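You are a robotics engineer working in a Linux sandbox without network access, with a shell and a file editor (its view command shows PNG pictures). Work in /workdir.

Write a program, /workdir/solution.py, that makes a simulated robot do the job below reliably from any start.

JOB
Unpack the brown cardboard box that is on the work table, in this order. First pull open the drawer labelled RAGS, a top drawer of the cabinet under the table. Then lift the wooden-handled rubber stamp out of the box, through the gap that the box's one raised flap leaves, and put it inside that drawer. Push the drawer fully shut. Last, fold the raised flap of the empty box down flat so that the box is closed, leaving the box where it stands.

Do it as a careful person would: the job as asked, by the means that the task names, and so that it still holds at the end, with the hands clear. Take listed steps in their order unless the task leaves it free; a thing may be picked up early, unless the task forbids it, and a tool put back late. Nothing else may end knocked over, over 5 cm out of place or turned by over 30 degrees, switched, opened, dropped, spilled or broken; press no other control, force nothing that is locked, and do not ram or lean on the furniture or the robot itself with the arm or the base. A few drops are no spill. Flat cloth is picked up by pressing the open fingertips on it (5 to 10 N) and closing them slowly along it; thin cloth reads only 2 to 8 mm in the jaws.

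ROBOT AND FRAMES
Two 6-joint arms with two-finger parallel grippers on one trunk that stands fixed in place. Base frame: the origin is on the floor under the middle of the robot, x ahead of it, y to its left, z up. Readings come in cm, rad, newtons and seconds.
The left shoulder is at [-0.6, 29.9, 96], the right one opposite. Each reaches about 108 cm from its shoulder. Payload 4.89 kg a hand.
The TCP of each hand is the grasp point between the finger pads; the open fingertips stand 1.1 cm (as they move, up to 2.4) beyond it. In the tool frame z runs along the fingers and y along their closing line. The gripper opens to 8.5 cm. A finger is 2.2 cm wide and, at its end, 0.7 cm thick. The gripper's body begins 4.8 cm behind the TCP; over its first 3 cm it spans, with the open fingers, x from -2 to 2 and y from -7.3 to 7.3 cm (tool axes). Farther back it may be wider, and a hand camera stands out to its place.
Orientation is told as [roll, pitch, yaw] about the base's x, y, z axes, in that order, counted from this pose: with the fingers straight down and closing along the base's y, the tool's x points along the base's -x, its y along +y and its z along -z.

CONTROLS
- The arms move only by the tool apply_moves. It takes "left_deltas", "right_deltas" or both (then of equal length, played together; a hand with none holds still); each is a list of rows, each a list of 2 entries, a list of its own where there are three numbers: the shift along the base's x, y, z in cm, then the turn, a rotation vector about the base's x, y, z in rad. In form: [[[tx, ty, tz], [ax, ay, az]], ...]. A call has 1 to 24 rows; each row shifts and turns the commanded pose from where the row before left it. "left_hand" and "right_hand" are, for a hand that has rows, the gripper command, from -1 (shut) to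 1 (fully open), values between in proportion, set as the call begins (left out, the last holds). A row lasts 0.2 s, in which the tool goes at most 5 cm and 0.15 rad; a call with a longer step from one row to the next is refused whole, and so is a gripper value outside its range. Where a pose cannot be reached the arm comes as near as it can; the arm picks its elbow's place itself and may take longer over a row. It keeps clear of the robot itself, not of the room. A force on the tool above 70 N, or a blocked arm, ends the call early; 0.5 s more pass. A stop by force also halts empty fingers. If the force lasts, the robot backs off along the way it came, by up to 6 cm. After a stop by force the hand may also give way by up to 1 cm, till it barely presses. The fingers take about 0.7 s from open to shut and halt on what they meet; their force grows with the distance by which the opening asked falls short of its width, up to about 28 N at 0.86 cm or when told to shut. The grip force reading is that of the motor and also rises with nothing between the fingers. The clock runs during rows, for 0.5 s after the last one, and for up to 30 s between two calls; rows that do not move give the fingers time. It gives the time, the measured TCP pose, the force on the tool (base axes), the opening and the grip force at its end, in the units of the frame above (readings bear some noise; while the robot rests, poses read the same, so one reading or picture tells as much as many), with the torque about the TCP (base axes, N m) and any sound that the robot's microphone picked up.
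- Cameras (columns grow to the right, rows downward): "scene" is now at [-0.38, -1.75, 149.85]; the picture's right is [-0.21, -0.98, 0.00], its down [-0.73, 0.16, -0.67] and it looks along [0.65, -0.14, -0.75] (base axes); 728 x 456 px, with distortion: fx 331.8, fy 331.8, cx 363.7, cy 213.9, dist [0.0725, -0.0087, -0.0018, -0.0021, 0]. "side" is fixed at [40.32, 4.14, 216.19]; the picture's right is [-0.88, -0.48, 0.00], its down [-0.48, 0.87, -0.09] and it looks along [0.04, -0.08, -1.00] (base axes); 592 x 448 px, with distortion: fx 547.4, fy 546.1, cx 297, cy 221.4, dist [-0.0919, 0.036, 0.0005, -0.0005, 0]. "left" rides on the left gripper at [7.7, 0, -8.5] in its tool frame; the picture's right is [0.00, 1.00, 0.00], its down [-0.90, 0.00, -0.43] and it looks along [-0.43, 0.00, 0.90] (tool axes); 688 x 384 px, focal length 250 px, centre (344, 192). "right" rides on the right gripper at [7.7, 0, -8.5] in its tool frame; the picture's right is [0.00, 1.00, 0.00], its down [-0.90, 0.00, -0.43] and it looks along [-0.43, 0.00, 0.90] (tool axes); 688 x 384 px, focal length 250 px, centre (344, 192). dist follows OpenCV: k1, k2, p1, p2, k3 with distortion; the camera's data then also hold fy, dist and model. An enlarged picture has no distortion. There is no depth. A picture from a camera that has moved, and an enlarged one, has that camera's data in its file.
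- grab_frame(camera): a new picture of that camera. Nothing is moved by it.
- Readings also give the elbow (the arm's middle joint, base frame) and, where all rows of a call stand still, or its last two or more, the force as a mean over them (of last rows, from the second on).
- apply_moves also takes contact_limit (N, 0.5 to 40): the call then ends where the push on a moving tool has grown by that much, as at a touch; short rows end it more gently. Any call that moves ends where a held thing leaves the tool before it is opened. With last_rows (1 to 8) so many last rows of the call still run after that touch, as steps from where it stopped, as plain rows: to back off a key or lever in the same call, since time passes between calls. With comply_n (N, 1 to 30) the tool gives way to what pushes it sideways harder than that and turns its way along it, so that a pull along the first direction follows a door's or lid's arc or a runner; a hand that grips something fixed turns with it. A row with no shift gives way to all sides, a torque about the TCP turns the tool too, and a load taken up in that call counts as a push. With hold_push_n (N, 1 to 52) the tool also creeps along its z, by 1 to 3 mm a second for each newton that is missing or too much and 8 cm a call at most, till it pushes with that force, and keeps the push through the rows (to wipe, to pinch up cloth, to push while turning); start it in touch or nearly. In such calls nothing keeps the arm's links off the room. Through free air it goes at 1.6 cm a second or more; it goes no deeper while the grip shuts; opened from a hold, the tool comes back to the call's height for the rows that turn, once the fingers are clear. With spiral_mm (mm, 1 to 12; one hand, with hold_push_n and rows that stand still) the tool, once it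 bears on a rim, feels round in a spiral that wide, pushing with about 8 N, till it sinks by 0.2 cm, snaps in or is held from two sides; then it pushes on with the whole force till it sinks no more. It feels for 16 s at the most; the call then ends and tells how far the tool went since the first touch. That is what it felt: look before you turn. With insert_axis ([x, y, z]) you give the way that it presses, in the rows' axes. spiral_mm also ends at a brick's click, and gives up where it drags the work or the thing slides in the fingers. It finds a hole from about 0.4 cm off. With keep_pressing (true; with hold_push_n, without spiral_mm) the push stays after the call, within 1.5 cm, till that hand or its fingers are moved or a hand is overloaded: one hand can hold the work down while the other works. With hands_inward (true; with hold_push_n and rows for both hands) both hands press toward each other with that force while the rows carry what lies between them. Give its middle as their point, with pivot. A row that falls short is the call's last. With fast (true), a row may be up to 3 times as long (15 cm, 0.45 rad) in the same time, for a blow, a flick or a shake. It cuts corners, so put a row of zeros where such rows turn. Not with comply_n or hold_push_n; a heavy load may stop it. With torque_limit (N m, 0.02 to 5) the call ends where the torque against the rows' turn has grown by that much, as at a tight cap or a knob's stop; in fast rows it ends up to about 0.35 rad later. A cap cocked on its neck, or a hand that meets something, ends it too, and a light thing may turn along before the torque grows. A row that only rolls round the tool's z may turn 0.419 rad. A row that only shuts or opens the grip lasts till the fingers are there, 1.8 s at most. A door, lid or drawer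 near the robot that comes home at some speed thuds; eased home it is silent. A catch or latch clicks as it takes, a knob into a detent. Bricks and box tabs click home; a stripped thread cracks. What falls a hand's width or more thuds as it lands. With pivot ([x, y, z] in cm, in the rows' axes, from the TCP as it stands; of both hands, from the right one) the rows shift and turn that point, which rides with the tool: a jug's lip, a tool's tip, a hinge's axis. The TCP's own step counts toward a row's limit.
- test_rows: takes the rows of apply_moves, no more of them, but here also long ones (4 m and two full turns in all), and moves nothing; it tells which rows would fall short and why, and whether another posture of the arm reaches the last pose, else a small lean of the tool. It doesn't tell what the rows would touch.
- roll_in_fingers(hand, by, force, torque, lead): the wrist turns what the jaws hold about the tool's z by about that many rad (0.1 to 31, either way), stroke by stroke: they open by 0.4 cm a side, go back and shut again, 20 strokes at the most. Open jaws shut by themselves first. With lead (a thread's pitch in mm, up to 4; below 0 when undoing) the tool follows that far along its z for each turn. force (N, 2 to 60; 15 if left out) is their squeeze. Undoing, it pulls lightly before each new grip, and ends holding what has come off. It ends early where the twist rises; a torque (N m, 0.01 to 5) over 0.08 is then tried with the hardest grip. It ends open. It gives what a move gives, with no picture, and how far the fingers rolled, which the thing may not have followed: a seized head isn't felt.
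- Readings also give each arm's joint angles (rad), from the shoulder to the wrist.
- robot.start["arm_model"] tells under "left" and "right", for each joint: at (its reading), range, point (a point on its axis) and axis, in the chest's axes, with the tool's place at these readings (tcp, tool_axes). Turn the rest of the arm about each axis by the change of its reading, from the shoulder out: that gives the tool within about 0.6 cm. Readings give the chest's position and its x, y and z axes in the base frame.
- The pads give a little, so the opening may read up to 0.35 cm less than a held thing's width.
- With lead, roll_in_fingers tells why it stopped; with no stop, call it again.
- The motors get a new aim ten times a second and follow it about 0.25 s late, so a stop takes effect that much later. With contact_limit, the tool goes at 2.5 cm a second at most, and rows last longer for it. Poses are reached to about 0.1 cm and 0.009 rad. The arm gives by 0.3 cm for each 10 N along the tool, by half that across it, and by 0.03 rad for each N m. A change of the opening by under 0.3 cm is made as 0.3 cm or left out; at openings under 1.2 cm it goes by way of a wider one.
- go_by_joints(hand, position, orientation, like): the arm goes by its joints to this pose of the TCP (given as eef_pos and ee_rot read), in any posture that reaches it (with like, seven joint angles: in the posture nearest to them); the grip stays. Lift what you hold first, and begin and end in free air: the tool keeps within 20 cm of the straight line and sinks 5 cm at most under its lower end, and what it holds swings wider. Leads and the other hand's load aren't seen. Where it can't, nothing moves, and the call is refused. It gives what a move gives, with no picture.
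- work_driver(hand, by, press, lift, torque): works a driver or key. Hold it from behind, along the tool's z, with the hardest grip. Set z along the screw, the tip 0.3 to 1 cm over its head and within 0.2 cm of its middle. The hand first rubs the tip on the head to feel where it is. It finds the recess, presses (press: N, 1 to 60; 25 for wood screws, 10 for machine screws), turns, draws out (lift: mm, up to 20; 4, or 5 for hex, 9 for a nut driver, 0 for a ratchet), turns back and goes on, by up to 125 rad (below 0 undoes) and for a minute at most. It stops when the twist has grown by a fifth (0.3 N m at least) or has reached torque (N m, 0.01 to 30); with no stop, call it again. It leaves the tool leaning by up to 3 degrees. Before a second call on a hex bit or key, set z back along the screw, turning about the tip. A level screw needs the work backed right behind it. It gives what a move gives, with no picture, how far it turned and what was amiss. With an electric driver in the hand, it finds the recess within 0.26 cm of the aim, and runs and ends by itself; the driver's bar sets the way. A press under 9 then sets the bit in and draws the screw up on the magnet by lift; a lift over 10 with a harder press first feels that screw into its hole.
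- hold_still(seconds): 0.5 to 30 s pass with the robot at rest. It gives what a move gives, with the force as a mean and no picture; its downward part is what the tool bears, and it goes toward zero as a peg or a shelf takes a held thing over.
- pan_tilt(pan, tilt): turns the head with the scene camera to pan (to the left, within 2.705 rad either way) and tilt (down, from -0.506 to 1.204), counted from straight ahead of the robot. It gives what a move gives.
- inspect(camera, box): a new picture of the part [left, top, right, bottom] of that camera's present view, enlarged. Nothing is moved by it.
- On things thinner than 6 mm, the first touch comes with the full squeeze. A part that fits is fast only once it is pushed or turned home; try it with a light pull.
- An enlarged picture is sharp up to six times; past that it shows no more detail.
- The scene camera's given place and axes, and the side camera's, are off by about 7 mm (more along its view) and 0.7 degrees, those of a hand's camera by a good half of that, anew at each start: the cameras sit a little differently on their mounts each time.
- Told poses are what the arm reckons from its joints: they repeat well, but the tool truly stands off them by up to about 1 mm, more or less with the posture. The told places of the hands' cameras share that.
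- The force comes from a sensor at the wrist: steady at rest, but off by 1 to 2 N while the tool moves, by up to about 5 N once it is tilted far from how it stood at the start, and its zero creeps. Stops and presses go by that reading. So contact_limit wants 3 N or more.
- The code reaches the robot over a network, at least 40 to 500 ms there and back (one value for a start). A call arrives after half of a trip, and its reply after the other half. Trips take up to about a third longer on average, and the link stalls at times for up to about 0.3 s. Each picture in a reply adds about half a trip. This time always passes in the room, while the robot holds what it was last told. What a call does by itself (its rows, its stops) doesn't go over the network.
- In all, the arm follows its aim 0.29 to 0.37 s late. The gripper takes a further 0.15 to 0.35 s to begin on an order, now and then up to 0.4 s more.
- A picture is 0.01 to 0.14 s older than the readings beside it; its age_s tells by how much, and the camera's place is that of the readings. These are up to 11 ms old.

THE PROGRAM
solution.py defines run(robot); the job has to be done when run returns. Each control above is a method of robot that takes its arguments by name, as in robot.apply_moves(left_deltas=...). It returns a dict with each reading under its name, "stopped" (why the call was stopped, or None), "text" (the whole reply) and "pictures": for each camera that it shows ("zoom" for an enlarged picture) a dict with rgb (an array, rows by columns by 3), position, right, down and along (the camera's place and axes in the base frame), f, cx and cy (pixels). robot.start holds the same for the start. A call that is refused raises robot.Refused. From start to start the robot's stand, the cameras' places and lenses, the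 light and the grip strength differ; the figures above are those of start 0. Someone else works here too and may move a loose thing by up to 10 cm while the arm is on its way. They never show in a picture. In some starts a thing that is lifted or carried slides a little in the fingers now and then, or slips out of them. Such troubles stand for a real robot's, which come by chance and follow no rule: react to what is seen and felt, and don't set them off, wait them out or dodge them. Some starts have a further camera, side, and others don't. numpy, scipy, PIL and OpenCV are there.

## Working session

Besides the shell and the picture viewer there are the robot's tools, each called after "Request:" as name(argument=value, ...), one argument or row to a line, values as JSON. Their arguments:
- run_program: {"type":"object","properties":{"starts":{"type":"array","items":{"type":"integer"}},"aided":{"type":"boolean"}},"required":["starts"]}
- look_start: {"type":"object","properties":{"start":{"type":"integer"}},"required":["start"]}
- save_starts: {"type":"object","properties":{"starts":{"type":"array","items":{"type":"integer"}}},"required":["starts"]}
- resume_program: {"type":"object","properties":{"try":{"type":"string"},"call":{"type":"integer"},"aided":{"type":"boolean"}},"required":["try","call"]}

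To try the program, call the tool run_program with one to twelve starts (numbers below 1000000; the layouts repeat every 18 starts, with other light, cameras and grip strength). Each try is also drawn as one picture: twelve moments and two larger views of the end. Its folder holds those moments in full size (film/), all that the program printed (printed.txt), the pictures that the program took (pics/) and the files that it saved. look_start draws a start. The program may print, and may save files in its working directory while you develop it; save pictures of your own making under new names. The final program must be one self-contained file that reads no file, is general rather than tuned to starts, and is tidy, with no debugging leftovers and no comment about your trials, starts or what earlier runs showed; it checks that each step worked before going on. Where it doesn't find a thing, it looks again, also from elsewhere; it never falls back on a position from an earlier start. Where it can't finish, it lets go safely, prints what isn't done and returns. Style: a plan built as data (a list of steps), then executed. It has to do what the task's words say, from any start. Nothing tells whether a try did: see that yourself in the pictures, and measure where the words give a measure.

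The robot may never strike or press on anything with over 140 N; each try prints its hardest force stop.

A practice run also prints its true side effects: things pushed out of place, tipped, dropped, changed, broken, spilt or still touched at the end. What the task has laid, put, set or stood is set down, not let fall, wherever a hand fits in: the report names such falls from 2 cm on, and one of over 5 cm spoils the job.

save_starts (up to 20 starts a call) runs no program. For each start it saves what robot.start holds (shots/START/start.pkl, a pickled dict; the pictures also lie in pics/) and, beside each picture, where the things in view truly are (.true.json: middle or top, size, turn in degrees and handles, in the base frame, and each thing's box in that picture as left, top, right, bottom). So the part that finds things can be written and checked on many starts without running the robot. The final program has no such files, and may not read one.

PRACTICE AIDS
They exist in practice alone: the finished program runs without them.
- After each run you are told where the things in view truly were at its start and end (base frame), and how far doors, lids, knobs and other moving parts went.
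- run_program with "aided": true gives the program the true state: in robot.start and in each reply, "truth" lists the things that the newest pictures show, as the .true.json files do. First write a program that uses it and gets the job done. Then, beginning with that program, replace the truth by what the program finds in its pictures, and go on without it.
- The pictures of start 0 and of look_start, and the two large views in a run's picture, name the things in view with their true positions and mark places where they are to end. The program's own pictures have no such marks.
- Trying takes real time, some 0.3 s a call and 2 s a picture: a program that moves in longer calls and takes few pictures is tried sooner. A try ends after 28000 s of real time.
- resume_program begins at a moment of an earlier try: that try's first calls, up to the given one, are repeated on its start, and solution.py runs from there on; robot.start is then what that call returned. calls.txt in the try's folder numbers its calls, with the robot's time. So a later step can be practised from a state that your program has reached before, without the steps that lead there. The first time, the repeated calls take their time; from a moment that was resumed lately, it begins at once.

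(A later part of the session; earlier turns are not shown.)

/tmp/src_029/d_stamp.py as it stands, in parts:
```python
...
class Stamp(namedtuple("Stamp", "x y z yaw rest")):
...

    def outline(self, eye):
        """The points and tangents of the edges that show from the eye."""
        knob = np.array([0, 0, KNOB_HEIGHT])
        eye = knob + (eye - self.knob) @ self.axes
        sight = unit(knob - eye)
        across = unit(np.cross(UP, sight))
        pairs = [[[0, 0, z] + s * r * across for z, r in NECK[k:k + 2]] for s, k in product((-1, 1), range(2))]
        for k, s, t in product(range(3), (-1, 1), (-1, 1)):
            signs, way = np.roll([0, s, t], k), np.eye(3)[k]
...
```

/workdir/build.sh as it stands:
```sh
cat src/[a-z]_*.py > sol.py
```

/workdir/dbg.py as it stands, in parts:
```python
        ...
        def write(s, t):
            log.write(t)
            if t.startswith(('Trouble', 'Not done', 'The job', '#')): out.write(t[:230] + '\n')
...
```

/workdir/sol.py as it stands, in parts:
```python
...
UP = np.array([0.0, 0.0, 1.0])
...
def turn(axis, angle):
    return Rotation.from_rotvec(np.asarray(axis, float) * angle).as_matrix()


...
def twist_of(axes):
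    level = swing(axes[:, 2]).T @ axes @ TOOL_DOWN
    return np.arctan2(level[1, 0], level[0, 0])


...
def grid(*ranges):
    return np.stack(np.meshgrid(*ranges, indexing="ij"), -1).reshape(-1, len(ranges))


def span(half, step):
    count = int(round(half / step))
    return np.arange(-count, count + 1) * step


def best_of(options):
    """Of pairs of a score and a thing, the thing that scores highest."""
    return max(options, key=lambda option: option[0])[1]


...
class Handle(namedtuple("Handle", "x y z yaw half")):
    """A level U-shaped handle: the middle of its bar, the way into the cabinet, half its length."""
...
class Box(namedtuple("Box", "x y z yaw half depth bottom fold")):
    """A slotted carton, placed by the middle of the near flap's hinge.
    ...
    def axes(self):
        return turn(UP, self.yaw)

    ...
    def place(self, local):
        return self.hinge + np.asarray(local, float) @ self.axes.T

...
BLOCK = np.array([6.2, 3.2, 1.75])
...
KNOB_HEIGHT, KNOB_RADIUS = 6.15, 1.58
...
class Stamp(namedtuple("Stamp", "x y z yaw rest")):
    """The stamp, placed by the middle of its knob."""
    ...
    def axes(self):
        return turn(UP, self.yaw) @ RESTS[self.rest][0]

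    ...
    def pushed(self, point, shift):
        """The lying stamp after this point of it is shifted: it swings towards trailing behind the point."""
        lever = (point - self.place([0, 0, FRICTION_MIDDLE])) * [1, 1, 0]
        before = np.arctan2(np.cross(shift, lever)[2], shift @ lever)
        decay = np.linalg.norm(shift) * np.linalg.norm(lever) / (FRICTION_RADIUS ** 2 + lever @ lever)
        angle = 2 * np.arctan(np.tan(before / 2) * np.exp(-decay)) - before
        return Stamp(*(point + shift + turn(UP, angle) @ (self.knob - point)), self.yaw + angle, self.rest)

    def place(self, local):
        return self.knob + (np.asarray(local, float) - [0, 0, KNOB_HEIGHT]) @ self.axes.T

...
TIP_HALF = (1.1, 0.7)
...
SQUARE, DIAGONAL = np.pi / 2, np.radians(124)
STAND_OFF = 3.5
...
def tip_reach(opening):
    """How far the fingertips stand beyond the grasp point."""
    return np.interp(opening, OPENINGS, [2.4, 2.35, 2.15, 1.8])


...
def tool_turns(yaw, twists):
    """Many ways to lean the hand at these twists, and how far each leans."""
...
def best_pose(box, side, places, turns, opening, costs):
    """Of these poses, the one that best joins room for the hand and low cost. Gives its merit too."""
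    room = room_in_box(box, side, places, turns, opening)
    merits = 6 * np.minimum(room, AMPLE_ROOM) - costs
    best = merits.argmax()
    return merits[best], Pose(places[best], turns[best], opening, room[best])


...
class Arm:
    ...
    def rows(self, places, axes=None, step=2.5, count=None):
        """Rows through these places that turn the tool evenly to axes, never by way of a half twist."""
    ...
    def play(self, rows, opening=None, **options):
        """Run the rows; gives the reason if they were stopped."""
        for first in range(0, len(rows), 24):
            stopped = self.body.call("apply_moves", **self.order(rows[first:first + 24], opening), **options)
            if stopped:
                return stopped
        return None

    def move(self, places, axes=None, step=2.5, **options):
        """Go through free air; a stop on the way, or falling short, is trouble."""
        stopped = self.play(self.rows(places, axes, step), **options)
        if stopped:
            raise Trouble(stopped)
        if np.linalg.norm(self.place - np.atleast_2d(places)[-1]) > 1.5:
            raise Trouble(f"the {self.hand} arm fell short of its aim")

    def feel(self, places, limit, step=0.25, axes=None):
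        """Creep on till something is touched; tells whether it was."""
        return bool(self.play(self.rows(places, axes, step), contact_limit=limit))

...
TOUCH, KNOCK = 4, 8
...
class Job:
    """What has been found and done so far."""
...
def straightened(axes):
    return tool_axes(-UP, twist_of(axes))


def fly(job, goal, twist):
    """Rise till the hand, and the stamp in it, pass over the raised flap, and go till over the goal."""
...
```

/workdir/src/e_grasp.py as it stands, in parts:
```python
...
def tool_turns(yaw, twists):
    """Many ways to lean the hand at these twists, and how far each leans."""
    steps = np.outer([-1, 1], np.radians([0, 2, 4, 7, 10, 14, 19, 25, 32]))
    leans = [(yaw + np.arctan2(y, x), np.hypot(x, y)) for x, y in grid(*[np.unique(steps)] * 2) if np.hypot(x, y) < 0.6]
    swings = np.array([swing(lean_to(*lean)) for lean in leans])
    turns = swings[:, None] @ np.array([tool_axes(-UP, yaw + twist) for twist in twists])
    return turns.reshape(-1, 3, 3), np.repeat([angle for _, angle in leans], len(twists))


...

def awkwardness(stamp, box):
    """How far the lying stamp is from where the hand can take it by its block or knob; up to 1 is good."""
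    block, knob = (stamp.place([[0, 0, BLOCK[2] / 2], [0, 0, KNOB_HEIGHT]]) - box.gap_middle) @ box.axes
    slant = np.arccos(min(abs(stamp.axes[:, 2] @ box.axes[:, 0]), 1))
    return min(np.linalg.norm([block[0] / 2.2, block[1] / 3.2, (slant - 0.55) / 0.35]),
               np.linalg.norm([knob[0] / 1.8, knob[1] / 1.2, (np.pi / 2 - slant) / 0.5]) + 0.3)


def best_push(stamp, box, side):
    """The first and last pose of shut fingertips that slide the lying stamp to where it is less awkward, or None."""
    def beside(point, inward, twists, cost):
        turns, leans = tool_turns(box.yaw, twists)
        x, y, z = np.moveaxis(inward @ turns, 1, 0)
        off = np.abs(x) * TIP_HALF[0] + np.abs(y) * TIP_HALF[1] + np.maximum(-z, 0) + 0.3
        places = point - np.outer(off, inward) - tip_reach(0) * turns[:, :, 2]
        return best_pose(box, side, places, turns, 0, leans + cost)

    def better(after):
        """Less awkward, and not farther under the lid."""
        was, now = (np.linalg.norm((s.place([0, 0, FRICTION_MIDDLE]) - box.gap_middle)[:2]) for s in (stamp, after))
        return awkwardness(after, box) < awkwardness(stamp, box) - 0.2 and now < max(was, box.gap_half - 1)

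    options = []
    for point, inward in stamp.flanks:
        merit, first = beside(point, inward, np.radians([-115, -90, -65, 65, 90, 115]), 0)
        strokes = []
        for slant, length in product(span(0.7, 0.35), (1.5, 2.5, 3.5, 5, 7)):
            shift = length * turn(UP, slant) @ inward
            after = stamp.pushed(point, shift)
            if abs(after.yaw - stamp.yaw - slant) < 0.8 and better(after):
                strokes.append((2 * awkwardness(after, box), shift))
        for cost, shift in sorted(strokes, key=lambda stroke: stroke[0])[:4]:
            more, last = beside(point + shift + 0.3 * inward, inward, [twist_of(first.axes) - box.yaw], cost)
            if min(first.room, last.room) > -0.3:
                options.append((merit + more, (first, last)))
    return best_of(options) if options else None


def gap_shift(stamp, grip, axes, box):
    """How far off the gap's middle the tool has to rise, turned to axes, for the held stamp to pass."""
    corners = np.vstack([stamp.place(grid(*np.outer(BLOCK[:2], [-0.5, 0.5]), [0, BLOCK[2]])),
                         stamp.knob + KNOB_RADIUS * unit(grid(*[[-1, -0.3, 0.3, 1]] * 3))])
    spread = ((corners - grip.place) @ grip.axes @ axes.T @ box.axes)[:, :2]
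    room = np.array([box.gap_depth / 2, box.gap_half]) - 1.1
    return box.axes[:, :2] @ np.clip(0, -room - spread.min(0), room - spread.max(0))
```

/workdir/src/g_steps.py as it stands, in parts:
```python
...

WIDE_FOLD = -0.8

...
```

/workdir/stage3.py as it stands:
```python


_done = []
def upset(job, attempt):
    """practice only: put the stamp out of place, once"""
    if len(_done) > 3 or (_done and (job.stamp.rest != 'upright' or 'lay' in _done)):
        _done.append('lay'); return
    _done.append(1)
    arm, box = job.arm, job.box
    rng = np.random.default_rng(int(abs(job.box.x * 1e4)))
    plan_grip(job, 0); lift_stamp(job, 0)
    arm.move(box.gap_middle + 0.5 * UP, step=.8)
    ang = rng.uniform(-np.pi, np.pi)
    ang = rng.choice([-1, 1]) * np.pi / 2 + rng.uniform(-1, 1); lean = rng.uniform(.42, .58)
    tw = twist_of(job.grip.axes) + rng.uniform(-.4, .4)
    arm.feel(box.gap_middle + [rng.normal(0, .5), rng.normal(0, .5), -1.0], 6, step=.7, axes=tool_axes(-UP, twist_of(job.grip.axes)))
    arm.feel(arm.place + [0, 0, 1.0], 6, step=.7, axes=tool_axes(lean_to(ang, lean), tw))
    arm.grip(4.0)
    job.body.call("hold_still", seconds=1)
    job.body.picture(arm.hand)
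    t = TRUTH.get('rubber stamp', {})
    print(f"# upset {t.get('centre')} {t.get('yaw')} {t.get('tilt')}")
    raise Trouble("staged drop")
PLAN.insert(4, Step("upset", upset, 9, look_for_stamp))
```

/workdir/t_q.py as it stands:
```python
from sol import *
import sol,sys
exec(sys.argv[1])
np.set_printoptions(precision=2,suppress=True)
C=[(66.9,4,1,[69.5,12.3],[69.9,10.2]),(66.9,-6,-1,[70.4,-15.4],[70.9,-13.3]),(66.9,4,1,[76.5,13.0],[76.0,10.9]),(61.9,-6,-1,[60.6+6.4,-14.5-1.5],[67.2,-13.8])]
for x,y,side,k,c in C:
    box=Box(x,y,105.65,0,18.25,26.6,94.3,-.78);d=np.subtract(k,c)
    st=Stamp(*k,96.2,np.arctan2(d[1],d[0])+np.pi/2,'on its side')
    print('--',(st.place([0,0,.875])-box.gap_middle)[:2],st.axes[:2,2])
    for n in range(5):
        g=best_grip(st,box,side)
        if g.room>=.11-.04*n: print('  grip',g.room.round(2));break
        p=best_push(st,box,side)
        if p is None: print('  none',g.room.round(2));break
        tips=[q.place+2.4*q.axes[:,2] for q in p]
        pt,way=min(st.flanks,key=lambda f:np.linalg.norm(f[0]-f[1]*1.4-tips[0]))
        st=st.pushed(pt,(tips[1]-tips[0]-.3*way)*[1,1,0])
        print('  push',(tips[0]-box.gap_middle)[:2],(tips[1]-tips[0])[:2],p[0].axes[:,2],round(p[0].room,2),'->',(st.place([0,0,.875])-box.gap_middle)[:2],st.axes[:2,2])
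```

```bash
cd /workdir; grep -n "def drag_stamp\|best_drag(" -A12 runs/020_start0/solution.py | sed -n '15,32p' | cut -c1-130; python - <<'EOF'
import glob,re,ast,numpy as np
for f in sorted(glob.glob('runs/019*/log.txt')+glob.glob('runs/020*/log.txt')):
    L=[l.strip() for l in open(f)];T=B=None;pend=None
    for i,l in enumerate(L):
        if l.startswith('TRUE stamp'): T=ast.literal_eval(l[10:])
        if l.startswith('box'): B=ast.literal_eval(l[4:l.index(']')+1])[:2]
        if pend and l.startswith('stamp'):
            print(f[5:-8],'moved',np.subtract(T['centre'],pend[0]['centre'])[:2].round(1),T['yaw']-pend[0]['yaw'],T['tilt'],'box',np.subtract(B,pend[1]).round(1),pend[2]);pend=None
        if l.startswith('drag'):
            h=[x for x in L[i:i+9] if 'hold_push' in x]
            at=[ast.literal_eval(re.search(r'at (\[.*?\])',x)[1]) for x in h]
            pend=(T,B,[re.search(r"'hold_push_n': ([\d.]+)",x)[1] for x in h][:1]+[re.search(r'F (\[.*?\])',x)[1] for x in h][-1:]+[l[5:].split('], [')[0][1:],l.split('], [')[2] if l.count('], [')>1 else ''])
EOF
```

```text
1172:        first, last = best_drag(stamp, box, side)
1173-        if first.room > -0.5 and np.linalg.norm(last.place - first.place) > 0.4:
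1174-            draw_stamp_nearer(job, first, last)
1175-            raise Trouble("the stamp was too far from the gap")
1176-    if job.grip.room < -0.1:
1177-        raise Trouble("the hand has no room")
1178-
1179-
1180-def lift_stamp(job, attempt):
1181-    arm, box, grip = job.arm, job.box, job.grip
1182-    stand_off = grip.place - STAND_OFF * grip.axes[:, 2]
1183-    if job.in_box(job.stamp.knob):
1184-        entry, axes = box.gap_middle + 3.3 * UP, job.axes(SQUARE)
019_start0 moved [-0.1 -0.4] 3.0 89 box [0. 0.] ['3', '[0.7, 0.0, -1.1]', '[69.33, -5.99, 100.02', '68.73, -10.56, 99.74']
019_start0 moved [ -1.7 -10.8] -13.0 89 box [ 0. -0.] ['3', '[0.0, -0.3, -0.9]', '[69.35, -6.38, 100.02', '68.95, -10.55, 99.74']
019_start2 moved [-1.1 -6.3] -1.0 89 box [-0.   0.1] ['3', '[1.7, -1.3, 0.3]', '[74.09, -3.82, 99.94', '72.84, -10.37, 99.78']
019_start3 moved [ 1.1 -6.4] 3.0 89 box [ 0.1 -0. ] ['3', '[0.7, 1.4, 2.2]', '[72.35, 6.04, 99.69', '73.67, 0.07, 99.55']
019_start3 moved [ 0.3 -0.5] 0.0 89 box [ 0. -0.] ['3', '[-0.1, 0.9, 3.0]', '[73.25, 4.91, 99.59', '73.65, 4.21, 99.59']
019_start4 moved [1.6 2.2] 0.0 89 box [0.1 0. ] ['3', '[-1.7, -0.2, 0.9]', '[68.36, -8.43, 100.1', '71.7, -2.75, 99.82']
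020_start0 moved [-0.9  7.4] 1.0 89 box [0.  0.1] ['5', '[0.9, -3.0, 4.9]', '[69.58, -10.81, 99.34', '68.78, -3.44, 99.57']
020_start2 moved [-4.5  8.5] -1.0 89 box [-0. -0.] ['[74.96, -9.14, 99.47', '73.02, -3.54, 99.69']
020_start2 moved [ 0.5 -0.2] -9.0 89 box [0. 0.] ['5', '[1.2, -0.2, 3.4]', '[72.15, -4.51, 100.3', '73.63, -6.04, 100.32']
020_start2 moved [ 0.4 -0.2] -8.0 89 box [ 0. -0.] ['5', '[1.5, 0.9, 3.2]', '[72.36, -4.7, 100.3', '73.64, -6.04, 100.32']
020_start2 moved [0. 0.] 0.0 89 box [-0.6 -0.1] ['[73.02, -2.68, 99.58', '74.56, -3.41, 99.69']
020_start2 moved [0.2 0.1] -4.0 89 box [-0.  -0.1] ['5', '[1.5, 1.2, 3.6]', '[72.7, -5.02, 100.3', '73.98, -6.05, 100.32']
020_start2 moved [ 0.2 -0.2] -3.0 89 box [ 0. -0.] ['5', '[1.6, 1.2, 2.8]', '[72.71, -4.93, 100.3', '73.99, -6.07, 100.32']
020_start4 moved [0.1 0. ] 0.0 89 box [0.1 0. ] ['[68.17, -9.83, 99.24', '68.74, -3.48, 99.35']
020_start4 moved [0. 0.] 0.0 89 box [0.1 0. ] ['[68.13, -9.82, 99.24', '68.9, -3.47, 99.35']
020_start4 moved [0. 0.] 0.0 89 box [-0.  -0.1] ['[68.29, -9.81, 99.24', '68.85, -3.45, 99.35']
020_start4 moved [0.1 0. ] 0.0 89 box [0.1 0.1] ['[68.26, -9.88, 99.44', '68.92, -3.54, 99.55']
```

```bash
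cd /workdir; cat > exp2.py <<'EOF'

def pressing(box, side, point, twists, cost):
    turns, leans = tool_turns(box.yaw, twists)
    rim = -np.tanh(6 * turns[:, 2, :2]) * TIP_HALF
    places = point - (turns @ np.column_stack([rim, np.full(len(rim), tip_reach(0))])[..., None])[..., 0]
    return best_pose(box, side, places, turns, 0, leans + cost)

def run(robot):
    job = Job(robot); arm = job.arm = job.arms[0]
    box = job.box = Box(66.9, 4.0, 105.65, 0, 18.25, 26.6, 94.3, -.8)
    job.handle = Handle(49, 5.5, 80, 0, 8)
    def look():
        fly(job, box.gap_middle + [0, 0, 0], SQUARE)
        T = {t['name']: t for t in robot.grab_frame(camera='left')['truth']}
        t = T['rubber stamp']; k = np.array(t['handles'][0]); d = k - t['centre']
        st = Stamp(*k, np.arctan2(d[1], d[0]) + np.pi / 2, 'on its side')
        print('block', (st.place([0, 0, .9]) - box.gap_middle)[:2].round(1), t['yaw'], t['tilt'], T['cardboard box front flap'].get('pivot', ''))
        return st
    for goal, aside, force in PLAN2:
        st = look()
        top = st.place([aside, 1.5, .9]); shift = (box.gap_middle + [*goal, 0] - st.place([0, 0, .9])) * [1, 1, 0]
        _, first = pressing(box, 1, top, np.radians([-115, -90, -65, 65, 90, 115]), 0)
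        _, last = pressing(box, 1, top + shift, [twist_of(first.axes)], 0)
        arm.move(box.gap_middle + 3.3 * UP, straightened(first.axes), opening=0)
        arm.feel(first.place - STAND_OFF * first.axes[:, 2], KNOCK, step=0.5, axes=first.axes)
        arm.feel(first.place + 0.5 * UP, TOUCH, step=0.35)
        touched = arm.feel(first.place - 0.8 * UP, 3, step=0.15)
        dz = arm.place - first.place
        s = arm.play(arm.rows(last.place + dz, last.axes, .4), hold_push_n=force)
        print(' goal', goal, first.axes[:, 2].round(2), last.axes[:, 2].round(2), round(first.room, 2), round(last.room, 2), touched, dz.round(2), (arm.place - last.place).round(2), job.body.readings['left_wrist_force'], (s or '')[:40])
    look()
PLAN2 = [((0, 0), 0, 4), ((0, -5), 0, 4), ((2, 5), 0, 4), ((4, 0), 0, 4), ((-2, 0), -1.5, 4), ((0, 6.5), 0, 3), ((0, -4), 0, 3)]
EOF
cat sol.py exp2.py > solution.py
```

```text
(no output)
```

Request:
resume_program(
  try="runs/038_start21",
  call=81,
  aided=true,
)

```text
start 21: the program ran to its end; ended at 337 s after 73 calls; force stops 0; side effects: carton back was changed; stamp was dropped, not set down; rubber stamp was let fall 7 cm into its place; picture: runs/039_start21/film.png
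truly, at the start (base frame, cm): rag drawer middle [74.4, 5.5, 80.0], slid to 0.0 (shut 0.0, open 40.0); rubber stamp middle [74.0, 4.0, 98.5], turned 0.0 degrees; cardboard box front flap middle [66.1, 4.0, 112.2], turned to 6.0 degrees (shut -90.0, open 60.0)
truly, at the end (base frame, cm): rag drawer middle [52.5, 5.5, 80.0], slid to 21.85 (shut 0.0, open 40.0); rubber stamp middle [73.8, 10.7, 96.2], turned -24.0 degrees; rag drawer top [62.2, 5.5, 75.7], turned 0.0 degrees; cardboard box front flap middle [60.9, 4.4, 109.0], turned to 60.0 degrees (shut -90.0, open 60.0); cardboard box back flap middle [86.5, 3.5, 107.1], turned to -77.6 degrees (shut -90.0, open 60.0); cardboard box left flap middle [80.1, 15.3, 105.2], turned to -90.0 degrees (shut -90.0, open 60.0); cardboard box right flap middle [79.3, -7.9, 105.3], turned to -89.4 degrees (shut -90.0, open 60.0); cardboard box middle [79.7, 3.7, 99.6], turned -92.0 degrees
truly, parts that move: rag drawer slides from 0 (shut) to 400 (open) mm: 0 at the start, 0 to 218.5 on the way, 218.5 at the end; cardboard box front flap turns from -90 (shut) to 60 (open) degrees: 6 at the start, 6 to 60 on the way, 60 at the end; cardboard box left flap turns from -90 (shut) to 60 (open) degrees: -90 at the start, -90 to -89.3 on the way, -90 at the end; cardboard box right flap turns from -90 (shut) to 60 (open) degrees: -90 at the start, -90 to -89.3 on the way, -89.4 at the end; cardboard box back flap turns from -90 (shut) to 60 (open) degrees: -90 at the start, -90 to -77.6 on the way, -77.6 at the end; card drawer slides from 0 (shut) to 400 (open) mm: 0 at the start, 0 to 0 on the way, 0 at the end
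block [0.5 4.1] -19.0 89 [66.8, 4.0, 105.7]
 goal (0, 0) [ 0.07  0.42 -0.9 ] [ 0.  0. -1.] 0.37 0.52 True [-0.01  0.02  0.01] [ 0.03  0.29 -0.62] [0.0, 0.2, 0.3] 
block [0.9 4.1] -18.0 89 [66.8, 4.0, 105.7]
 goal (0, -5) [ 0.12  0.42 -0.9 ] [ 0.24 -0.24 -0.94] 0.32 -1.19 True [0.04 0.06 0.01] [ 0.39  0.76 -0.95] [1.6, 3.9, 12.1] 
block [0.1 3.1] -19.0 89 [65.6, 3.1, 105.7]
 goal (2, 5) [ 0.    0.17 -0.98] [ 0.23  0.42 -0.88] 0.31 -0.13 True [-0.02 -0.24  1.31] [ 0.03 -0.16  1.15] [0.5, -1.1, 1.5] 
block [0.5 3.6] -20.0 89 [65.8, 3.8, 105.7]
 goal (4, 0) [ 0.07  0.33 -0.94] [ 0.42  0.   -0.91] 0.41 0.41 True [ 0.02 -0.06  0.47] [ 0.07  0.22 -0.19] [-0.5, -1.0, 0.8] 
block [1.1 3.1] -20.0 89 [66.3, 3.7, 105.7]
 goal (-2, 0) [ 0.24  0.   -0.97] [-0.03  0.   -1.  ] 0.31 0.39 True [-0.   -0.03 -0.03] [0.17 0.03 0.01] [1.6, 1.1, 3.5] 
block [-2.3  0. ] -21.0 89 [66.3, 3.7, 105.7]
 goal (0, 6.5) [-0.24  0.   -0.97] [ 0.12  0.53 -0.84] 0.37 -1.76 True [-0.03  0.01 -0.02] [ 0.01 -0.25  0.45] [1.8, -0.7, 2.9] 
block [-1.   5.2] -25.0 89 [66.3, 5.6, 105.7]
 goal (0, -4) [-0.16  0.53 -0.83] [-0.12 -0.24 -0.96] 0.09 -0.22 True [ 0.2  -0.74  1.14] [-0.15 -0.06 -1.01] [0.1, 3.8, 7.3] 
block [-0.8  3.9] -24.0 89 [66.5, 4.2, 105.7]
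```

```bash
cd /workdir; python - <<'EOF'
def sub(f,a,b):
    s=open(f).read(); assert a in s,(f,a); open(f,'w').write(s.replace(a,b))
e='src/e_grasp.py'
s=open(e).read()
a=s.index('def awkwardness');b=s.index('def gap_shift')
new='''def awkwardness(stamp, box):
    """How far the lying stamp is from where the hand can take it by its block or knob; up to 1 is good."""
    block, knob = (stamp.place([[0, 0, BLOCK[2] / 2], [0, 0, KNOB_HEIGHT]]) - box.gap_middle) @ box.axes
    slant = np.arccos(min(abs(stamp.axes[:, 2] @ box.axes[:, 0]), 1))
    by_block = np.linalg.norm([block[0] / 2.2, block[1] / 3.2, (slant - 0.55) / 0.35])
    by_knob = np.linalg.norm([knob[0] / 1.8, knob[1] / 1.2, (np.pi / 2 - slant) / 0.5]) + 0.3
    under_lid = np.linalg.norm((2 * block + knob)[:2] / 3) - 3.5
    return min(by_block, by_knob) + max(under_lid, 0)


def best_push(stamp, box, side):
    """The first and last pose of shut fingertips that slide the lying stamp to where it is less awkward, or None."""
    fingers = grid(span(TIP_HALF[0], 0.55), span(TIP_HALF[1], 0.7), tip_reach(0) - np.arange(0, 4, 0.5))

    def beside(lying, point, inward, twists, cost):
        turns, leans = tool_turns(box.yaw, twists)
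        x, y, z = np.moveaxis(inward @ turns, 1, 0)
        off = np.abs(x) * TIP_HALF[0] + np.abs(y) * TIP_HALF[1] + np.maximum(-z, 0) + 0.3
        places = point - np.outer(off, inward) - tip_reach(0) * turns[:, :, 2]
        clash = lying.in_block(places[:, None] + fingers @ np.swapaxes(turns, 1, 2)).any(1)
        return best_pose(box, side, places, turns, 0, leans + cost + 10 * clash)

    options = []
    for point, inward in stamp.flanks:
        merit, first = beside(stamp, point, inward, np.radians([-115, -90, -65, 65, 90, 115]), 0)
        strokes = []
        for slant, length in product(span(0.7, 0.35), (1.5, 2.5, 3.5, 5, 7)):
            shift = length * turn(UP, slant) @ inward
            after = stamp.pushed(point, shift)
            if abs(after.yaw - stamp.yaw - slant) < 0.8 and awkwardness(after, box) < awkwardness(stamp, box) - 0.2:
                strokes.append((2 * awkwardness(after, box), shift, after))
        for cost, shift, after in sorted(strokes, key=lambda stroke: stroke[0])[:6]:
            more, last = beside(after, point + shift + 0.3 * inward, inward, [twist_of(first.axes) - box.yaw], cost)
            if min(first.room, last.room) > -0.3:
                options.append((merit + more, (first, last)))
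    return best_of(options) if options else None


'''
open(e,'w').write(s[:a]+new+s[b:])
EOF
echo
```

```text
(no output)
```

```bash
cd /workdir; python - <<'EOF'
def sub(f,a,b):
    s=open(f).read(); assert a in s,(f,a); open(f,'w').write(s.replace(a,b))
e='src/e_grasp.py'
sub(e,'def beside(lying, point, inward, twists, cost):','def beside(point, inward, twists, shift, cost):')
sub(e,'''        clash = lying.in_block(places[:, None] + fingers @ np.swapaxes(turns, 1, 2)).any(1)
        return best_pose(box, side, places, turns, 0, leans + cost + 10 * clash)''','''        clash = stamp.in_block(places[:, None] + fingers @ np.swapaxes(turns, 1, 2)).any(1)
        return best_pose(box, side, places + shift, turns, 0, leans + cost + 10 * clash)''')
sub(e,'beside(stamp, point, inward, np.radians([-115, -90, -65, 65, 90, 115]), 0)','beside(point, inward, np.radians([-115, -90, -65, 65, 90, 115]), 0, 0)')
sub(e,'strokes.append((2 * awkwardness(after, box), shift, after))','strokes.append((2 * awkwardness(after, box), shift))')
sub(e,'for cost, shift, after in','for cost, shift in')
sub(e,'beside(after, point + shift + 0.3 * inward, inward, [twist_of(first.axes) - box.yaw], cost)','beside(point, inward, [twist_of(first.axes) - box.yaw], shift + 0.3 * inward, cost)')
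sub('src/d_stamp.py','''    def outline(self, eye):''','''    def in_block(self, points):
        local = (points - self.place([0, 0, BLOCK[2] / 2])) @ self.axes
        return (np.abs(local) < BLOCK / 2 + 0.1).all(-1)

    def outline(self, eye):''')
sub('t_q.py','C=[','C=[(66.9,4,1,[75.6,13.1],[74.9,11.1]),(66.9,4,1,[83.8,6.6],[81.7,6.0]),')
EOF
sh build.sh; OMP_NUM_THREADS=1 python t_q.py pass; OMP_NUM_THREADS=1 timeout 400 python t_p.py pass > /tmp/o.txt; head -1 /tmp/o.txt; grep -v "^-1" /tmp/o.txt | tail -n +2
```

```text
-- [0.48 4.12] [0.33 0.94]
  none -1.22
-- [5.35 1.15] [0.96 0.27]
  none -0.89
-- [-2.89  3.12] [-0.19  0.98]
  none -1.32
-- [-1.75 -4.27] [-0.23 -0.97]
  none -1.4
-- [1.9  3.87] [0.23 0.97]
  none -1.33
-- [-0.9  -4.75] [-0.09 -1.  ]
  none -1.46
{-2: 16, -1: 10, 0: 15, 1: 17, 2: 6, 3: 2} time 2.2357591889999995
-2 [ 1.3 -3.9] [ 0.1 -1. ] -1.1
-2 [ 2.5 -4.7] [ 0.2 -1. ] -1.66
-2 [-1.6  6. ] [-0.  1.] -2.41
-2 [ 2.5 -2.5] [ 1.  -0.3] -0.14
-2 [ 3.9 -2.9] [ 0.8 -0.6] -0.51
-2 [3. 2.] [0.6 0.8] -0.49
-2 [3.7 1.8] [1.  0.2] -0.39
-2 [-1.3  5.3] [-0.1  1. ] -2.05
-2 [3.6 1.7] [ 1.  -0.1] -0.26
-2 [ 3.6 -4.1] [ 0.4 -0.9] -1.88
-2 [-0.6  4. ] [-0.3  1. ] -1.43
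-2 [ 0.7 -4.9] [-0. -1.] -1.46
-2 [2.1 3.3] [0.6 0.8] -0.4
-2 [5.1 2.3] [0.9 0.3] -1.25
-2 [-1.4 -3.7] [-0.5 -0.9] -0.63
-2 [1.3 5.7] [0. 1.] -2.13
```

```bash
cd /workdir; python - <<'EOF'
e='src/e_grasp.py'
s=open(e).read()
a=s.index('    fingers = grid(span(TIP_HALF');b=s.index('    options = []\n    for point, inward')
new='''    def beside(point, inward, twists, shift, cost):
        """The best pose with the tips as deep as the point and just short of it, moved on by the shift."""
        turns, leans = tool_turns(box.yaw, twists)
        fingers = grid(span(TIP_HALF[0], 0.55), span(TIP_HALF[1], 0.7), -np.arange(0, 4, 0.25)) @ turns.swapaxes(1, 2)
        lowest = fingers[..., 2].min(1, keepdims=True)
        nearest = np.where(fingers[..., 2] < lowest + 1, fingers @ inward, -np.inf).max(1, keepdims=True)
        tips = point - lowest * UP - (nearest + 0.35) * inward
        clash = stamp.in_block(tips[:, None] + fingers).any(1)
        return best_pose(box, side, tips + shift - tip_reach(0) * turns[:, :, 2], turns, 0, leans + cost + 10 * clash)

'''
open(e,'w').write(s[:a]+new+s[b:])
EOF
sh build.sh; OMP_NUM_THREADS=1 python t_q.py pass | cut -c1-110; OMP_NUM_THREADS=1 timeout 400 python t_p.py pass > /tmp/o.txt; head -1 /tmp/o.txt; grep -v "^-1" /tmp/o.txt | tail -n +2
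```

```text
-- [0.48 4.12] [0.33 0.94]
  push [3.39 6.08] [-1.85 -5.3 ] [ 0.32  0.41 -0.85] 0.1 -> [-0.76  0.68] [0.88 0.47]
  grip 0.25
-- [5.35 1.15] [0.96 0.27]
  none -0.89
-- [-2.89  3.12] [-0.19  0.98]
  push [-1.34  6.21] [ 1.05 -5.5 ] [-0.17  0.42 -0.89] 0.06 -> [-2.24 -0.47] [0.53 0.85]
  grip 0.14
-- [-1.75 -4.27] [-0.23 -0.97]
  push [-0.36 -7.49] [-0.68  7.5 ] [ 0.   -0.53 -0.85] -0.13 -> [-2.7   0.58] [ 0.76 -0.65]
  push [-2.42 -3.17] [1.89 0.36] [-0.24 -0.17 -0.96] 0.25 -> [-1.86  0.17] [ 0.91 -0.41]
  push [-3.37  3.13] [ 1.76 -0.78] [-0.33  0.07 -0.94] 0.35 -> [-0.88 -0.42] [ 0.8 -0.6]
  grip 0.2
-- [1.9  3.87] [0.23 0.97]
  push [0.51 7.09] [ 0.67 -7.56] [ 0.07  0.53 -0.85] 0.02 -> [ 2.83 -1.03] [-0.76  0.65]
  push [2.5  2.71] [-2.93 -0.51] [ 0.24  0.   -0.97] 0.3 -> [ 1.31 -0.29] [-0.97  0.25]
  grip 0.17
-- [-0.9  -4.75] [-0.09 -1.  ]
  none -1.46
{-2: 9, -1: 12, 0: 15, 1: 28, 2: 2} time 2.5777959589999995
-2 [ 2.5 -4.7] [ 0.2 -1. ] -1.66
-2 [-1.6  6. ] [-0.  1.] -2.41
-2 [ 3.9 -2.9] [ 0.8 -0.6] -0.51
-2 [3.7 1.8] [1.  0.2] -0.39
-2 [-1.3  5.3] [-0.1  1. ] -2.05
-2 [ 3.6 -4.1] [ 0.4 -0.9] -1.88
-2 [ 0.7 -4.9] [-0. -1.] -1.46
-2 [5.1 2.3] [0.9 0.3] -1.25
-2 [1.3 5.7] [0. 1.] -2.13
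```

```bash
cd /workdir; python - <<'EOF'
def sub(f,a,b):
    s=open(f).read(); assert a in s,(f,a); open(f,'w').write(s.replace(a,b))
e='src/e_grasp.py'
sub(e,'''    steps = np.outer([-1, 1], np.radians([0, 2, 4, 7, 10, 14, 19, 25, 32]))
    leans = [(yaw + np.arctan2(y, x), np.hypot(x, y)) for x, y in grid(*[np.unique(steps)] * 2) if np.hypot(x, y) < 0.6]
''','''    steps = np.unique(np.outer([-1, 1], np.radians([0, 2, 4, 7, 10, 14, 19, 25, 32, 39])))
    leans = [(yaw + np.arctan2(y, x), np.hypot(x, y)) for x, y in grid(steps, steps) if np.hypot(x, y) < 0.71]
''')
sub('src/g_steps.py','WIDE_FOLD = -0.8','WIDE_FOLD = -0.97')
sub('t_q.py','-.78','-.95');sub('t_p.py','-.78','-.95')
EOF
sh build.sh; OMP_NUM_THREADS=1 python t_q.py pass | cut -c1-110; OMP_NUM_THREADS=1 timeout 500 python t_p.py pass > /tmp/o.txt; head -1 /tmp/o.txt; grep -v "^-1" /tmp/o.txt | tail -n +2
```

```text
-- [0.48 4.12] [0.33 0.94]
  push [3.39 6.08] [-1.85 -5.3 ] [ 0.32  0.41 -0.85] 0.1 -> [-0.76  0.68] [0.88 0.47]
  grip 0.25
-- [5.35 1.15] [0.96 0.27]
  none -0.89
-- [-2.89  3.12] [-0.19  0.98]
  push [-1.34  6.21] [ 1.05 -5.51] [-0.17  0.42 -0.89] 0.06 -> [-2.24 -0.48] [0.53 0.85]
  grip 0.14
-- [-1.75 -4.27] [-0.23 -0.97]
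  push [-4.43 -6.46] [2.88 4.71] [-0.41 -0.41 -0.82] -0.18 -> [ 0.54 -1.7 ] [-0.89 -0.45]
  grip 0.15
-- [1.9  3.87] [0.23 0.97]
  push [4.58 6.06] [-2.89 -4.75] [ 0.41  0.41 -0.82] -0.04 -> [-0.39  1.27] [0.9  0.44]
  grip 0.2
-- [-0.9  -4.75] [-0.09 -1.  ]
  push [-3.24 -7.37] [3.05 7.07] [-0.31 -0.52 -0.8 ] -0.22 -> [ 1.54 -0.29] [-0.93 -0.37]
  push [2.83 2.47] [-1.79 -0.7 ] [ 0.24  0.24 -0.94] 0.28 -> [ 0.54 -0.84] [-0.83 -0.56]
  grip 0.12
{-2: 5, -1: 11, 0: 15, 1: 32, 2: 3} time 3.1049471289999993
-2 [-1.6  6. ] [-0.  1.] -2.41
-2 [ 3.6 -4.1] [ 0.4 -0.9] -1.6
-2 [ 0.7 -4.9] [-0. -1.] -1.15
-2 [5.1 2.3] [0.9 0.3] -1.25
-2 [1.3 5.7] [0. 1.] -2.14
```

```bash
cd /workdir; sed -i 's/if min(first.room, last.room) > -0.3:/if min(first.room, last.room) > -0.2:/' src/e_grasp.py; sh build.sh; cat sol.py stage3.py dbg.py > solution.py
```

```text
(no output)
```

Request:
run_program(
  starts=[21,24,25,26,27],
  aided=true,
)

```text
start 21: the program ran to its end; ended at 469 s after 207 calls; force stops 0; side effects: none; picture: runs/040_start21/film.png
truly, at the start (base frame, cm): rag drawer middle [74.4, 5.5, 80.0], slid to 0.0 (shut 0.0, open 40.0); rubber stamp middle [74.0, 4.0, 98.5], turned 0.0 degrees; cardboard box front flap middle [66.1, 4.0, 112.2], turned to 6.0 degrees (shut -90.0, open 60.0)
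truly, at the end (base frame, cm): rag drawer middle [74.4, 5.5, 80.0], slid to 0.0 (shut 0.0, open 40.0); rubber stamp middle [66.7, 3.5, 77.3], turned -123.0 degrees; cardboard box front flap middle [73.2, 4.1, 105.7], turned to -90.0 degrees (shut -90.0, open 60.0)
truly, parts that move: rag drawer slides from 0 (shut) to 400 (open) mm: 0 at the start, 0 to 219.2 on the way, 0 at the end; cardboard box front flap turns from -90 (shut) to 60 (open) degrees: 6 at the start, -90 to 53.5 on the way, -90 at the end; cardboard box left flap turns from -90 (shut) to 60 (open) degrees: -90 at the start, -90 to -90 on the way, -90 at the end; cardboard box right flap turns from -90 (shut) to 60 (open) degrees: -90 at the start, -90 to -90 on the way, -90 at the end; cardboard box back flap turns from -90 (shut) to 60 (open) degrees: -90 at the start, -90 to -90 on the way, -90 at the end; card drawer slides from 0 (shut) to 400 (open) mm: 0 at the start, 0 to 0 on the way, 0 at the end
# upset [74.2, 5.6, 98.5] -30.0 0
Trouble trying to upset: staged drop
# upset [74.1, 5.1, 98.5] -6.0 0
Trouble trying to upset: staged drop
# upset [73.2, 4.6, 98.5] -6.0 0
Trouble trying to upset: staged drop
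# upset [73.8, -2.0, 96.2] -1.0 89
Trouble trying to upset: staged drop
Trouble trying to get at the stamp: the flap was in the way
Trouble trying to get at the stamp: the stamp lay out of the hand's reach
The job is done.

start 24: the program ran to its end; ended at 1139 s after 426 calls; force stops 0; side effects: none; picture: runs/040_start24/film.png
truly, at the start (base frame, cm): rag drawer middle [74.4, -4.5, 80.0], slid to 0.0 (shut 0.0, open 40.0); rubber stamp middle [74.0, -6.0, 98.5], turned 0.0 degrees; cardboard box front flap middle [66.1, -6.0, 112.2], turned to 6.0 degrees (shut -90.0, open 60.0)
truly, at the end (base frame, cm): rag drawer middle [74.4, -4.5, 80.0], slid to 0.0 (shut 0.0, open 40.0); rubber stamp middle [71.3, -1.3, 77.3], turned -56.0 degrees; cardboard box front flap middle [72.6, -5.8, 105.7], turned to -90.0 degrees (shut -90.0, open 60.0)
truly, parts that move: rag drawer slides from 0 (shut) to 400 (open) mm: 0 at the start, 0 to 218.6 on the way, 0 at the end; cardboard box front flap turns from -90 (shut) to 60 (open) degrees: 6 at the start, -90 to 60 on the way, -90 at the end; cardboard box left flap turns from -90 (shut) to 60 (open) degrees: -90 at the start, -90 to -90 on the way, -90 at the end; cardboard box right flap turns from -90 (shut) to 60 (open) degrees: -90 at the start, -90 to -90 on the way, -90 at the end; cardboard box back flap turns from -90 (shut) to 60 (open) degrees: -90 at the start, -90 to -90 on the way, -90 at the end; card drawer slides from 0 (shut) to 400 (open) mm: 0 at the start, 0 to 0 on the way, 0 at the end
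# upset [73.1, -5.6, 98.5] 8.0 0
Trouble trying to upset: staged drop
# upset [75.0, -1.7, 96.2] -20.0 89
Trouble trying to upset: staged drop
Trouble trying to get at the stamp: the flap was in the way
Trouble trying to get at the stamp: the stamp lay out of the hand's reach
Trouble trying to find the stamp: the stamp is not in sight
Trouble trying to lift the stamp out of the box: the hand met something on its way to the stamp
Trouble trying to find the stamp: the stamp is not in sight
Trouble trying to get at the stamp: the stamp lay out of the hand's reach
Trouble trying to get at the stamp: the stamp lay out of the hand's reach
Trouble trying to get at the stamp: the stamp lay out of the hand's reach
Trouble trying to get at the stamp: the stamp lay out of the hand's reach
Trouble trying to find the stamp: the stamp is not in sight
Trouble trying to get at the stamp: the stamp lay out of the hand's reach
Trouble trying to get at the stamp: the stamp lay out of the hand's reach
Trouble trying to set the stamp down in the drawer: stopped in row 6 (right hand): the held thing left the tool; the commanded pose is now the measured one
Trouble trying to get at the stamp: the stamp lay out of the hand's reach
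Trouble trying to get at the stamp: the stamp lay out of the hand's reach
Trouble trying to get at the stamp: the stamp lay out of the hand's reach
Trouble trying to get at the stamp: the stamp lay out of the hand's reach
Trouble trying to get at the stamp: the stamp lay out of the hand's reach
Trouble trying to get at the stamp: the stamp lay out of the hand's reach
Trouble trying to get at the stamp: the stamp lay out of the hand's reach
The job is done.

start 25: the program ran to its end; ended at 472 s after 205 calls; force stops 0; side effects: stamp was dropped, not set down; rubber stamp was let fall 7 cm into its place; picture: runs/040_start25/film.png
truly, at the start (base frame, cm): rag drawer middle [74.4, 5.5, 80.0], slid to 0.0 (shut 0.0, open 40.0); rubber stamp middle [74.0, 4.0, 98.5], turned 0.0 degrees; cardboard box front flap middle [66.1, 4.0, 112.2], turned to 6.0 degrees (shut -90.0, open 60.0)
truly, at the end (base frame, cm): rag drawer middle [52.5, 5.5, 80.0], slid to 21.88 (shut 0.0, open 40.0); rubber stamp middle [71.1, 4.0, 96.2], turned -23.0 degrees; rag drawer top [62.1, 5.5, 75.7], turned 0.0 degrees; cardboard box front flap middle [61.2, 4.8, 109.4], turned to 55.4 degrees (shut -90.0, open 60.0)
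truly, parts that move: rag drawer slides from 0 (shut) to 400 (open) mm: 0 at the start, 0 to 218.8 on the way, 218.8 at the end; cardboard box front flap turns from -90 (shut) to 60 (open) degrees: 6 at the start, 6 to 55.4 on the way, 55.4 at the end; cardboard box left flap turns from -90 (shut) to 60 (open) degrees: -90 at the start, -90 to -90 on the way, -90 at the end; cardboard box right flap turns from -90 (shut) to 60 (open) degrees: -90 at the start, -90 to -90 on the way, -90 at the end; cardboard box back flap turns from -90 (shut) to 60 (open) degrees: -90 at the start, -90 to -90 on the way, -90 at the end; card drawer slides from 0 (shut) to 400 (open) mm: 0 at the start, 0 to 0 on the way, 0 at the end
# upset [73.3, 3.8, 98.5] 5.0 0
Trouble trying to upset: staged drop
# upset [72.8, 4.0, 98.5] -9.0 0
Trouble trying to upset: staged drop
# upset [70.8, -0.6, 96.2] -5.0 89
Trouble trying to upset: staged drop
Trouble trying to get at the stamp: the flap was in the way
Trouble trying to get at the stamp: the stamp lay out of the hand's reach
Trouble trying to get at the stamp: the stamp lay out of the hand's reach
Trouble trying to get at the stamp: the stamp lay out of the hand's reach
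Trouble trying to get at the stamp: the stamp lay out of the hand's reach
Trouble trying to get at the stamp: the stamp lay out of the hand's reach
Trouble trying to get at the stamp: the stamp lay out of the hand's reach
Trouble trying to get at the stamp: the stamp lay out of the hand's reach
Not done:

start 26: the program ran to its end; ended at 443 s after 190 calls; force stops 0; side effects: none; picture: runs/040_start26/film.png
truly, at the start (base frame, cm): rag drawer middle [69.4, -4.5, 80.0], slid to 0.0 (shut 0.0, open 40.0); rubber stamp middle [69.0, -6.0, 98.5], turned 0.0 degrees; cardboard box front flap middle [61.1, -6.0, 112.2], turned to 6.0 degrees (shut -90.0, open 60.0)
truly, at the end (base frame, cm): rag drawer middle [69.4, -4.5, 80.0], slid to 0.0 (shut 0.0, open 40.0); rubber stamp middle [61.6, -4.3, 77.3], turned -56.0 degrees; cardboard box front flap middle [68.3, -6.0, 105.7], turned to -90.0 degrees (shut -90.0, open 60.0)
truly, parts that move: rag drawer slides from 0 (shut) to 400 (open) mm: 0 at the start, 0 to 218.3 on the way, 0 at the end; cardboard box front flap turns from -90 (shut) to 60 (open) degrees: 6 at the start, -90 to 53.1 on the way, -90 at the end; cardboard box left flap turns from -90 (shut) to 60 (open) degrees: -90 at the start, -90 to -90 on the way, -90 at the end; cardboard box right flap turns from -90 (shut) to 60 (open) degrees: -90 at the start, -90 to -90 on the way, -90 at the end; cardboard box back flap turns from -90 (shut) to 60 (open) degrees: -90 at the start, -90 to -90 on the way, -90 at the end; card drawer slides from 0 (shut) to 400 (open) mm: 0 at the start, 0 to 0 on the way, 0 at the end
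# upset [68.2, -11.4, 96.2] -30.0 89
Trouble trying to upset: staged drop
Trouble trying to get at the stamp: the flap was in the way
Trouble trying to find the stamp: the stamp is not in sight
Trouble trying to lift the stamp out of the box: the hand met something on its way to the stamp
Trouble trying to get at the stamp: the stamp lay out of the hand's reach
Trouble trying to get at the stamp: the stamp lay out of the hand's reach
Trouble trying to get at the stamp: the stamp lay out of the hand's reach
The job is done.

start 27: the program ran to its end; ended at 351 s after 135 calls; force stops 0; side effects: none; picture: runs/040_start27/film.png
truly, at the start (base frame, cm): rag drawer middle [64.4, -4.5, 80.0], slid to 0.0 (shut 0.0, open 40.0); rubber stamp middle [64.0, -6.0, 98.5], turned 0.0 degrees; cardboard box front flap middle [56.1, -6.0, 112.2], turned to 6.0 degrees (shut -90.0, open 60.0); cardboard box left flap middle [70.0, 5.6, 105.2], turned to -90.0 degrees (shut -90.0, open 60.0)
truly, at the end (base frame, cm): rag drawer middle [64.4, -4.5, 80.0], slid to 0.0 (shut 0.0, open 40.0); rubber stamp middle [61.5, -1.4, 77.3], turned -55.0 degrees; cardboard box front flap middle [63.4, -6.0, 105.7], turned to -90.0 degrees (shut -90.0, open 60.0)
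truly, parts that move: rag drawer slides from 0 (shut) to 400 (open) mm: 0 at the start, 0 to 218.8 on the way, 0 at the end; cardboard box front flap turns from -90 (shut) to 60 (open) degrees: 6 at the start, -90 to 53.6 on the way, -90 at the end; cardboard box left flap turns from -90 (shut) to 60 (open) degrees: -90 at the start, -90 to -90 on the way, -90 at the end; cardboard box right flap turns from -90 (shut) to 60 (open) degrees: -90 at the start, -90 to -90 on the way, -90 at the end; cardboard box back flap turns from -90 (shut) to 60 (open) degrees: -90 at the start, -90 to -90 on the way, -90 at the end; card drawer slides from 0 (shut) to 400 (open) mm: 0 at the start, 0 to 0 on the way, 0 at the end
# upset [63.3, -1.2, 96.2] -18.0 89
Trouble trying to upset: staged drop
Trouble trying to get at the stamp: the flap was in the way
Trouble trying to get at the stamp: the stamp lay out of the hand's reach
The job is done.
```

```bash
cd /workdir; ls; wc -l src/*.py; awk 'length>120' src/*.py | head; cat build.sh
```

```text
base.py
build.sh
collect1.py
collect2.py
d2.py
data.py
dbg.py
exp.py
exp2.py
geo.py
good_013.py
good_017.py
good_029.py
ik.py
lg.sh
lg2.py
mont.py
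pics
res.py
runs
shots
show.py
sol.py
solution.py
src
stage1.py
stage2.py
stage3.py
stage4.py
start0
summ.py
t.py
t_b.py
t_b2.py
t_c2.py
t_c3.py
t_cal.py
t_d.py
t_fit.py
t_g.py
t_g2.py
t_geo.py
t_h.py
t_m.py
t_mk.py
t_mv.py
t_n.py
t_o.py
t_p.py
t_q.py
t_rect.py
t_s.py
t_s2.py
t_s3.py
t_s4.py
t_s5.py
t_s6.py
t_s7.py
  229 src/a_head.py
  121 src/b_drawer.py
  154 src/c_box.py
  139 src/d_stamp.py
  153 src/e_grasp.py
  103 src/f_robot.py
  412 src/g_steps.py
   71 src/h_plan.py
 1382 total
cat src/[a-z]_*.py > sol.py
```

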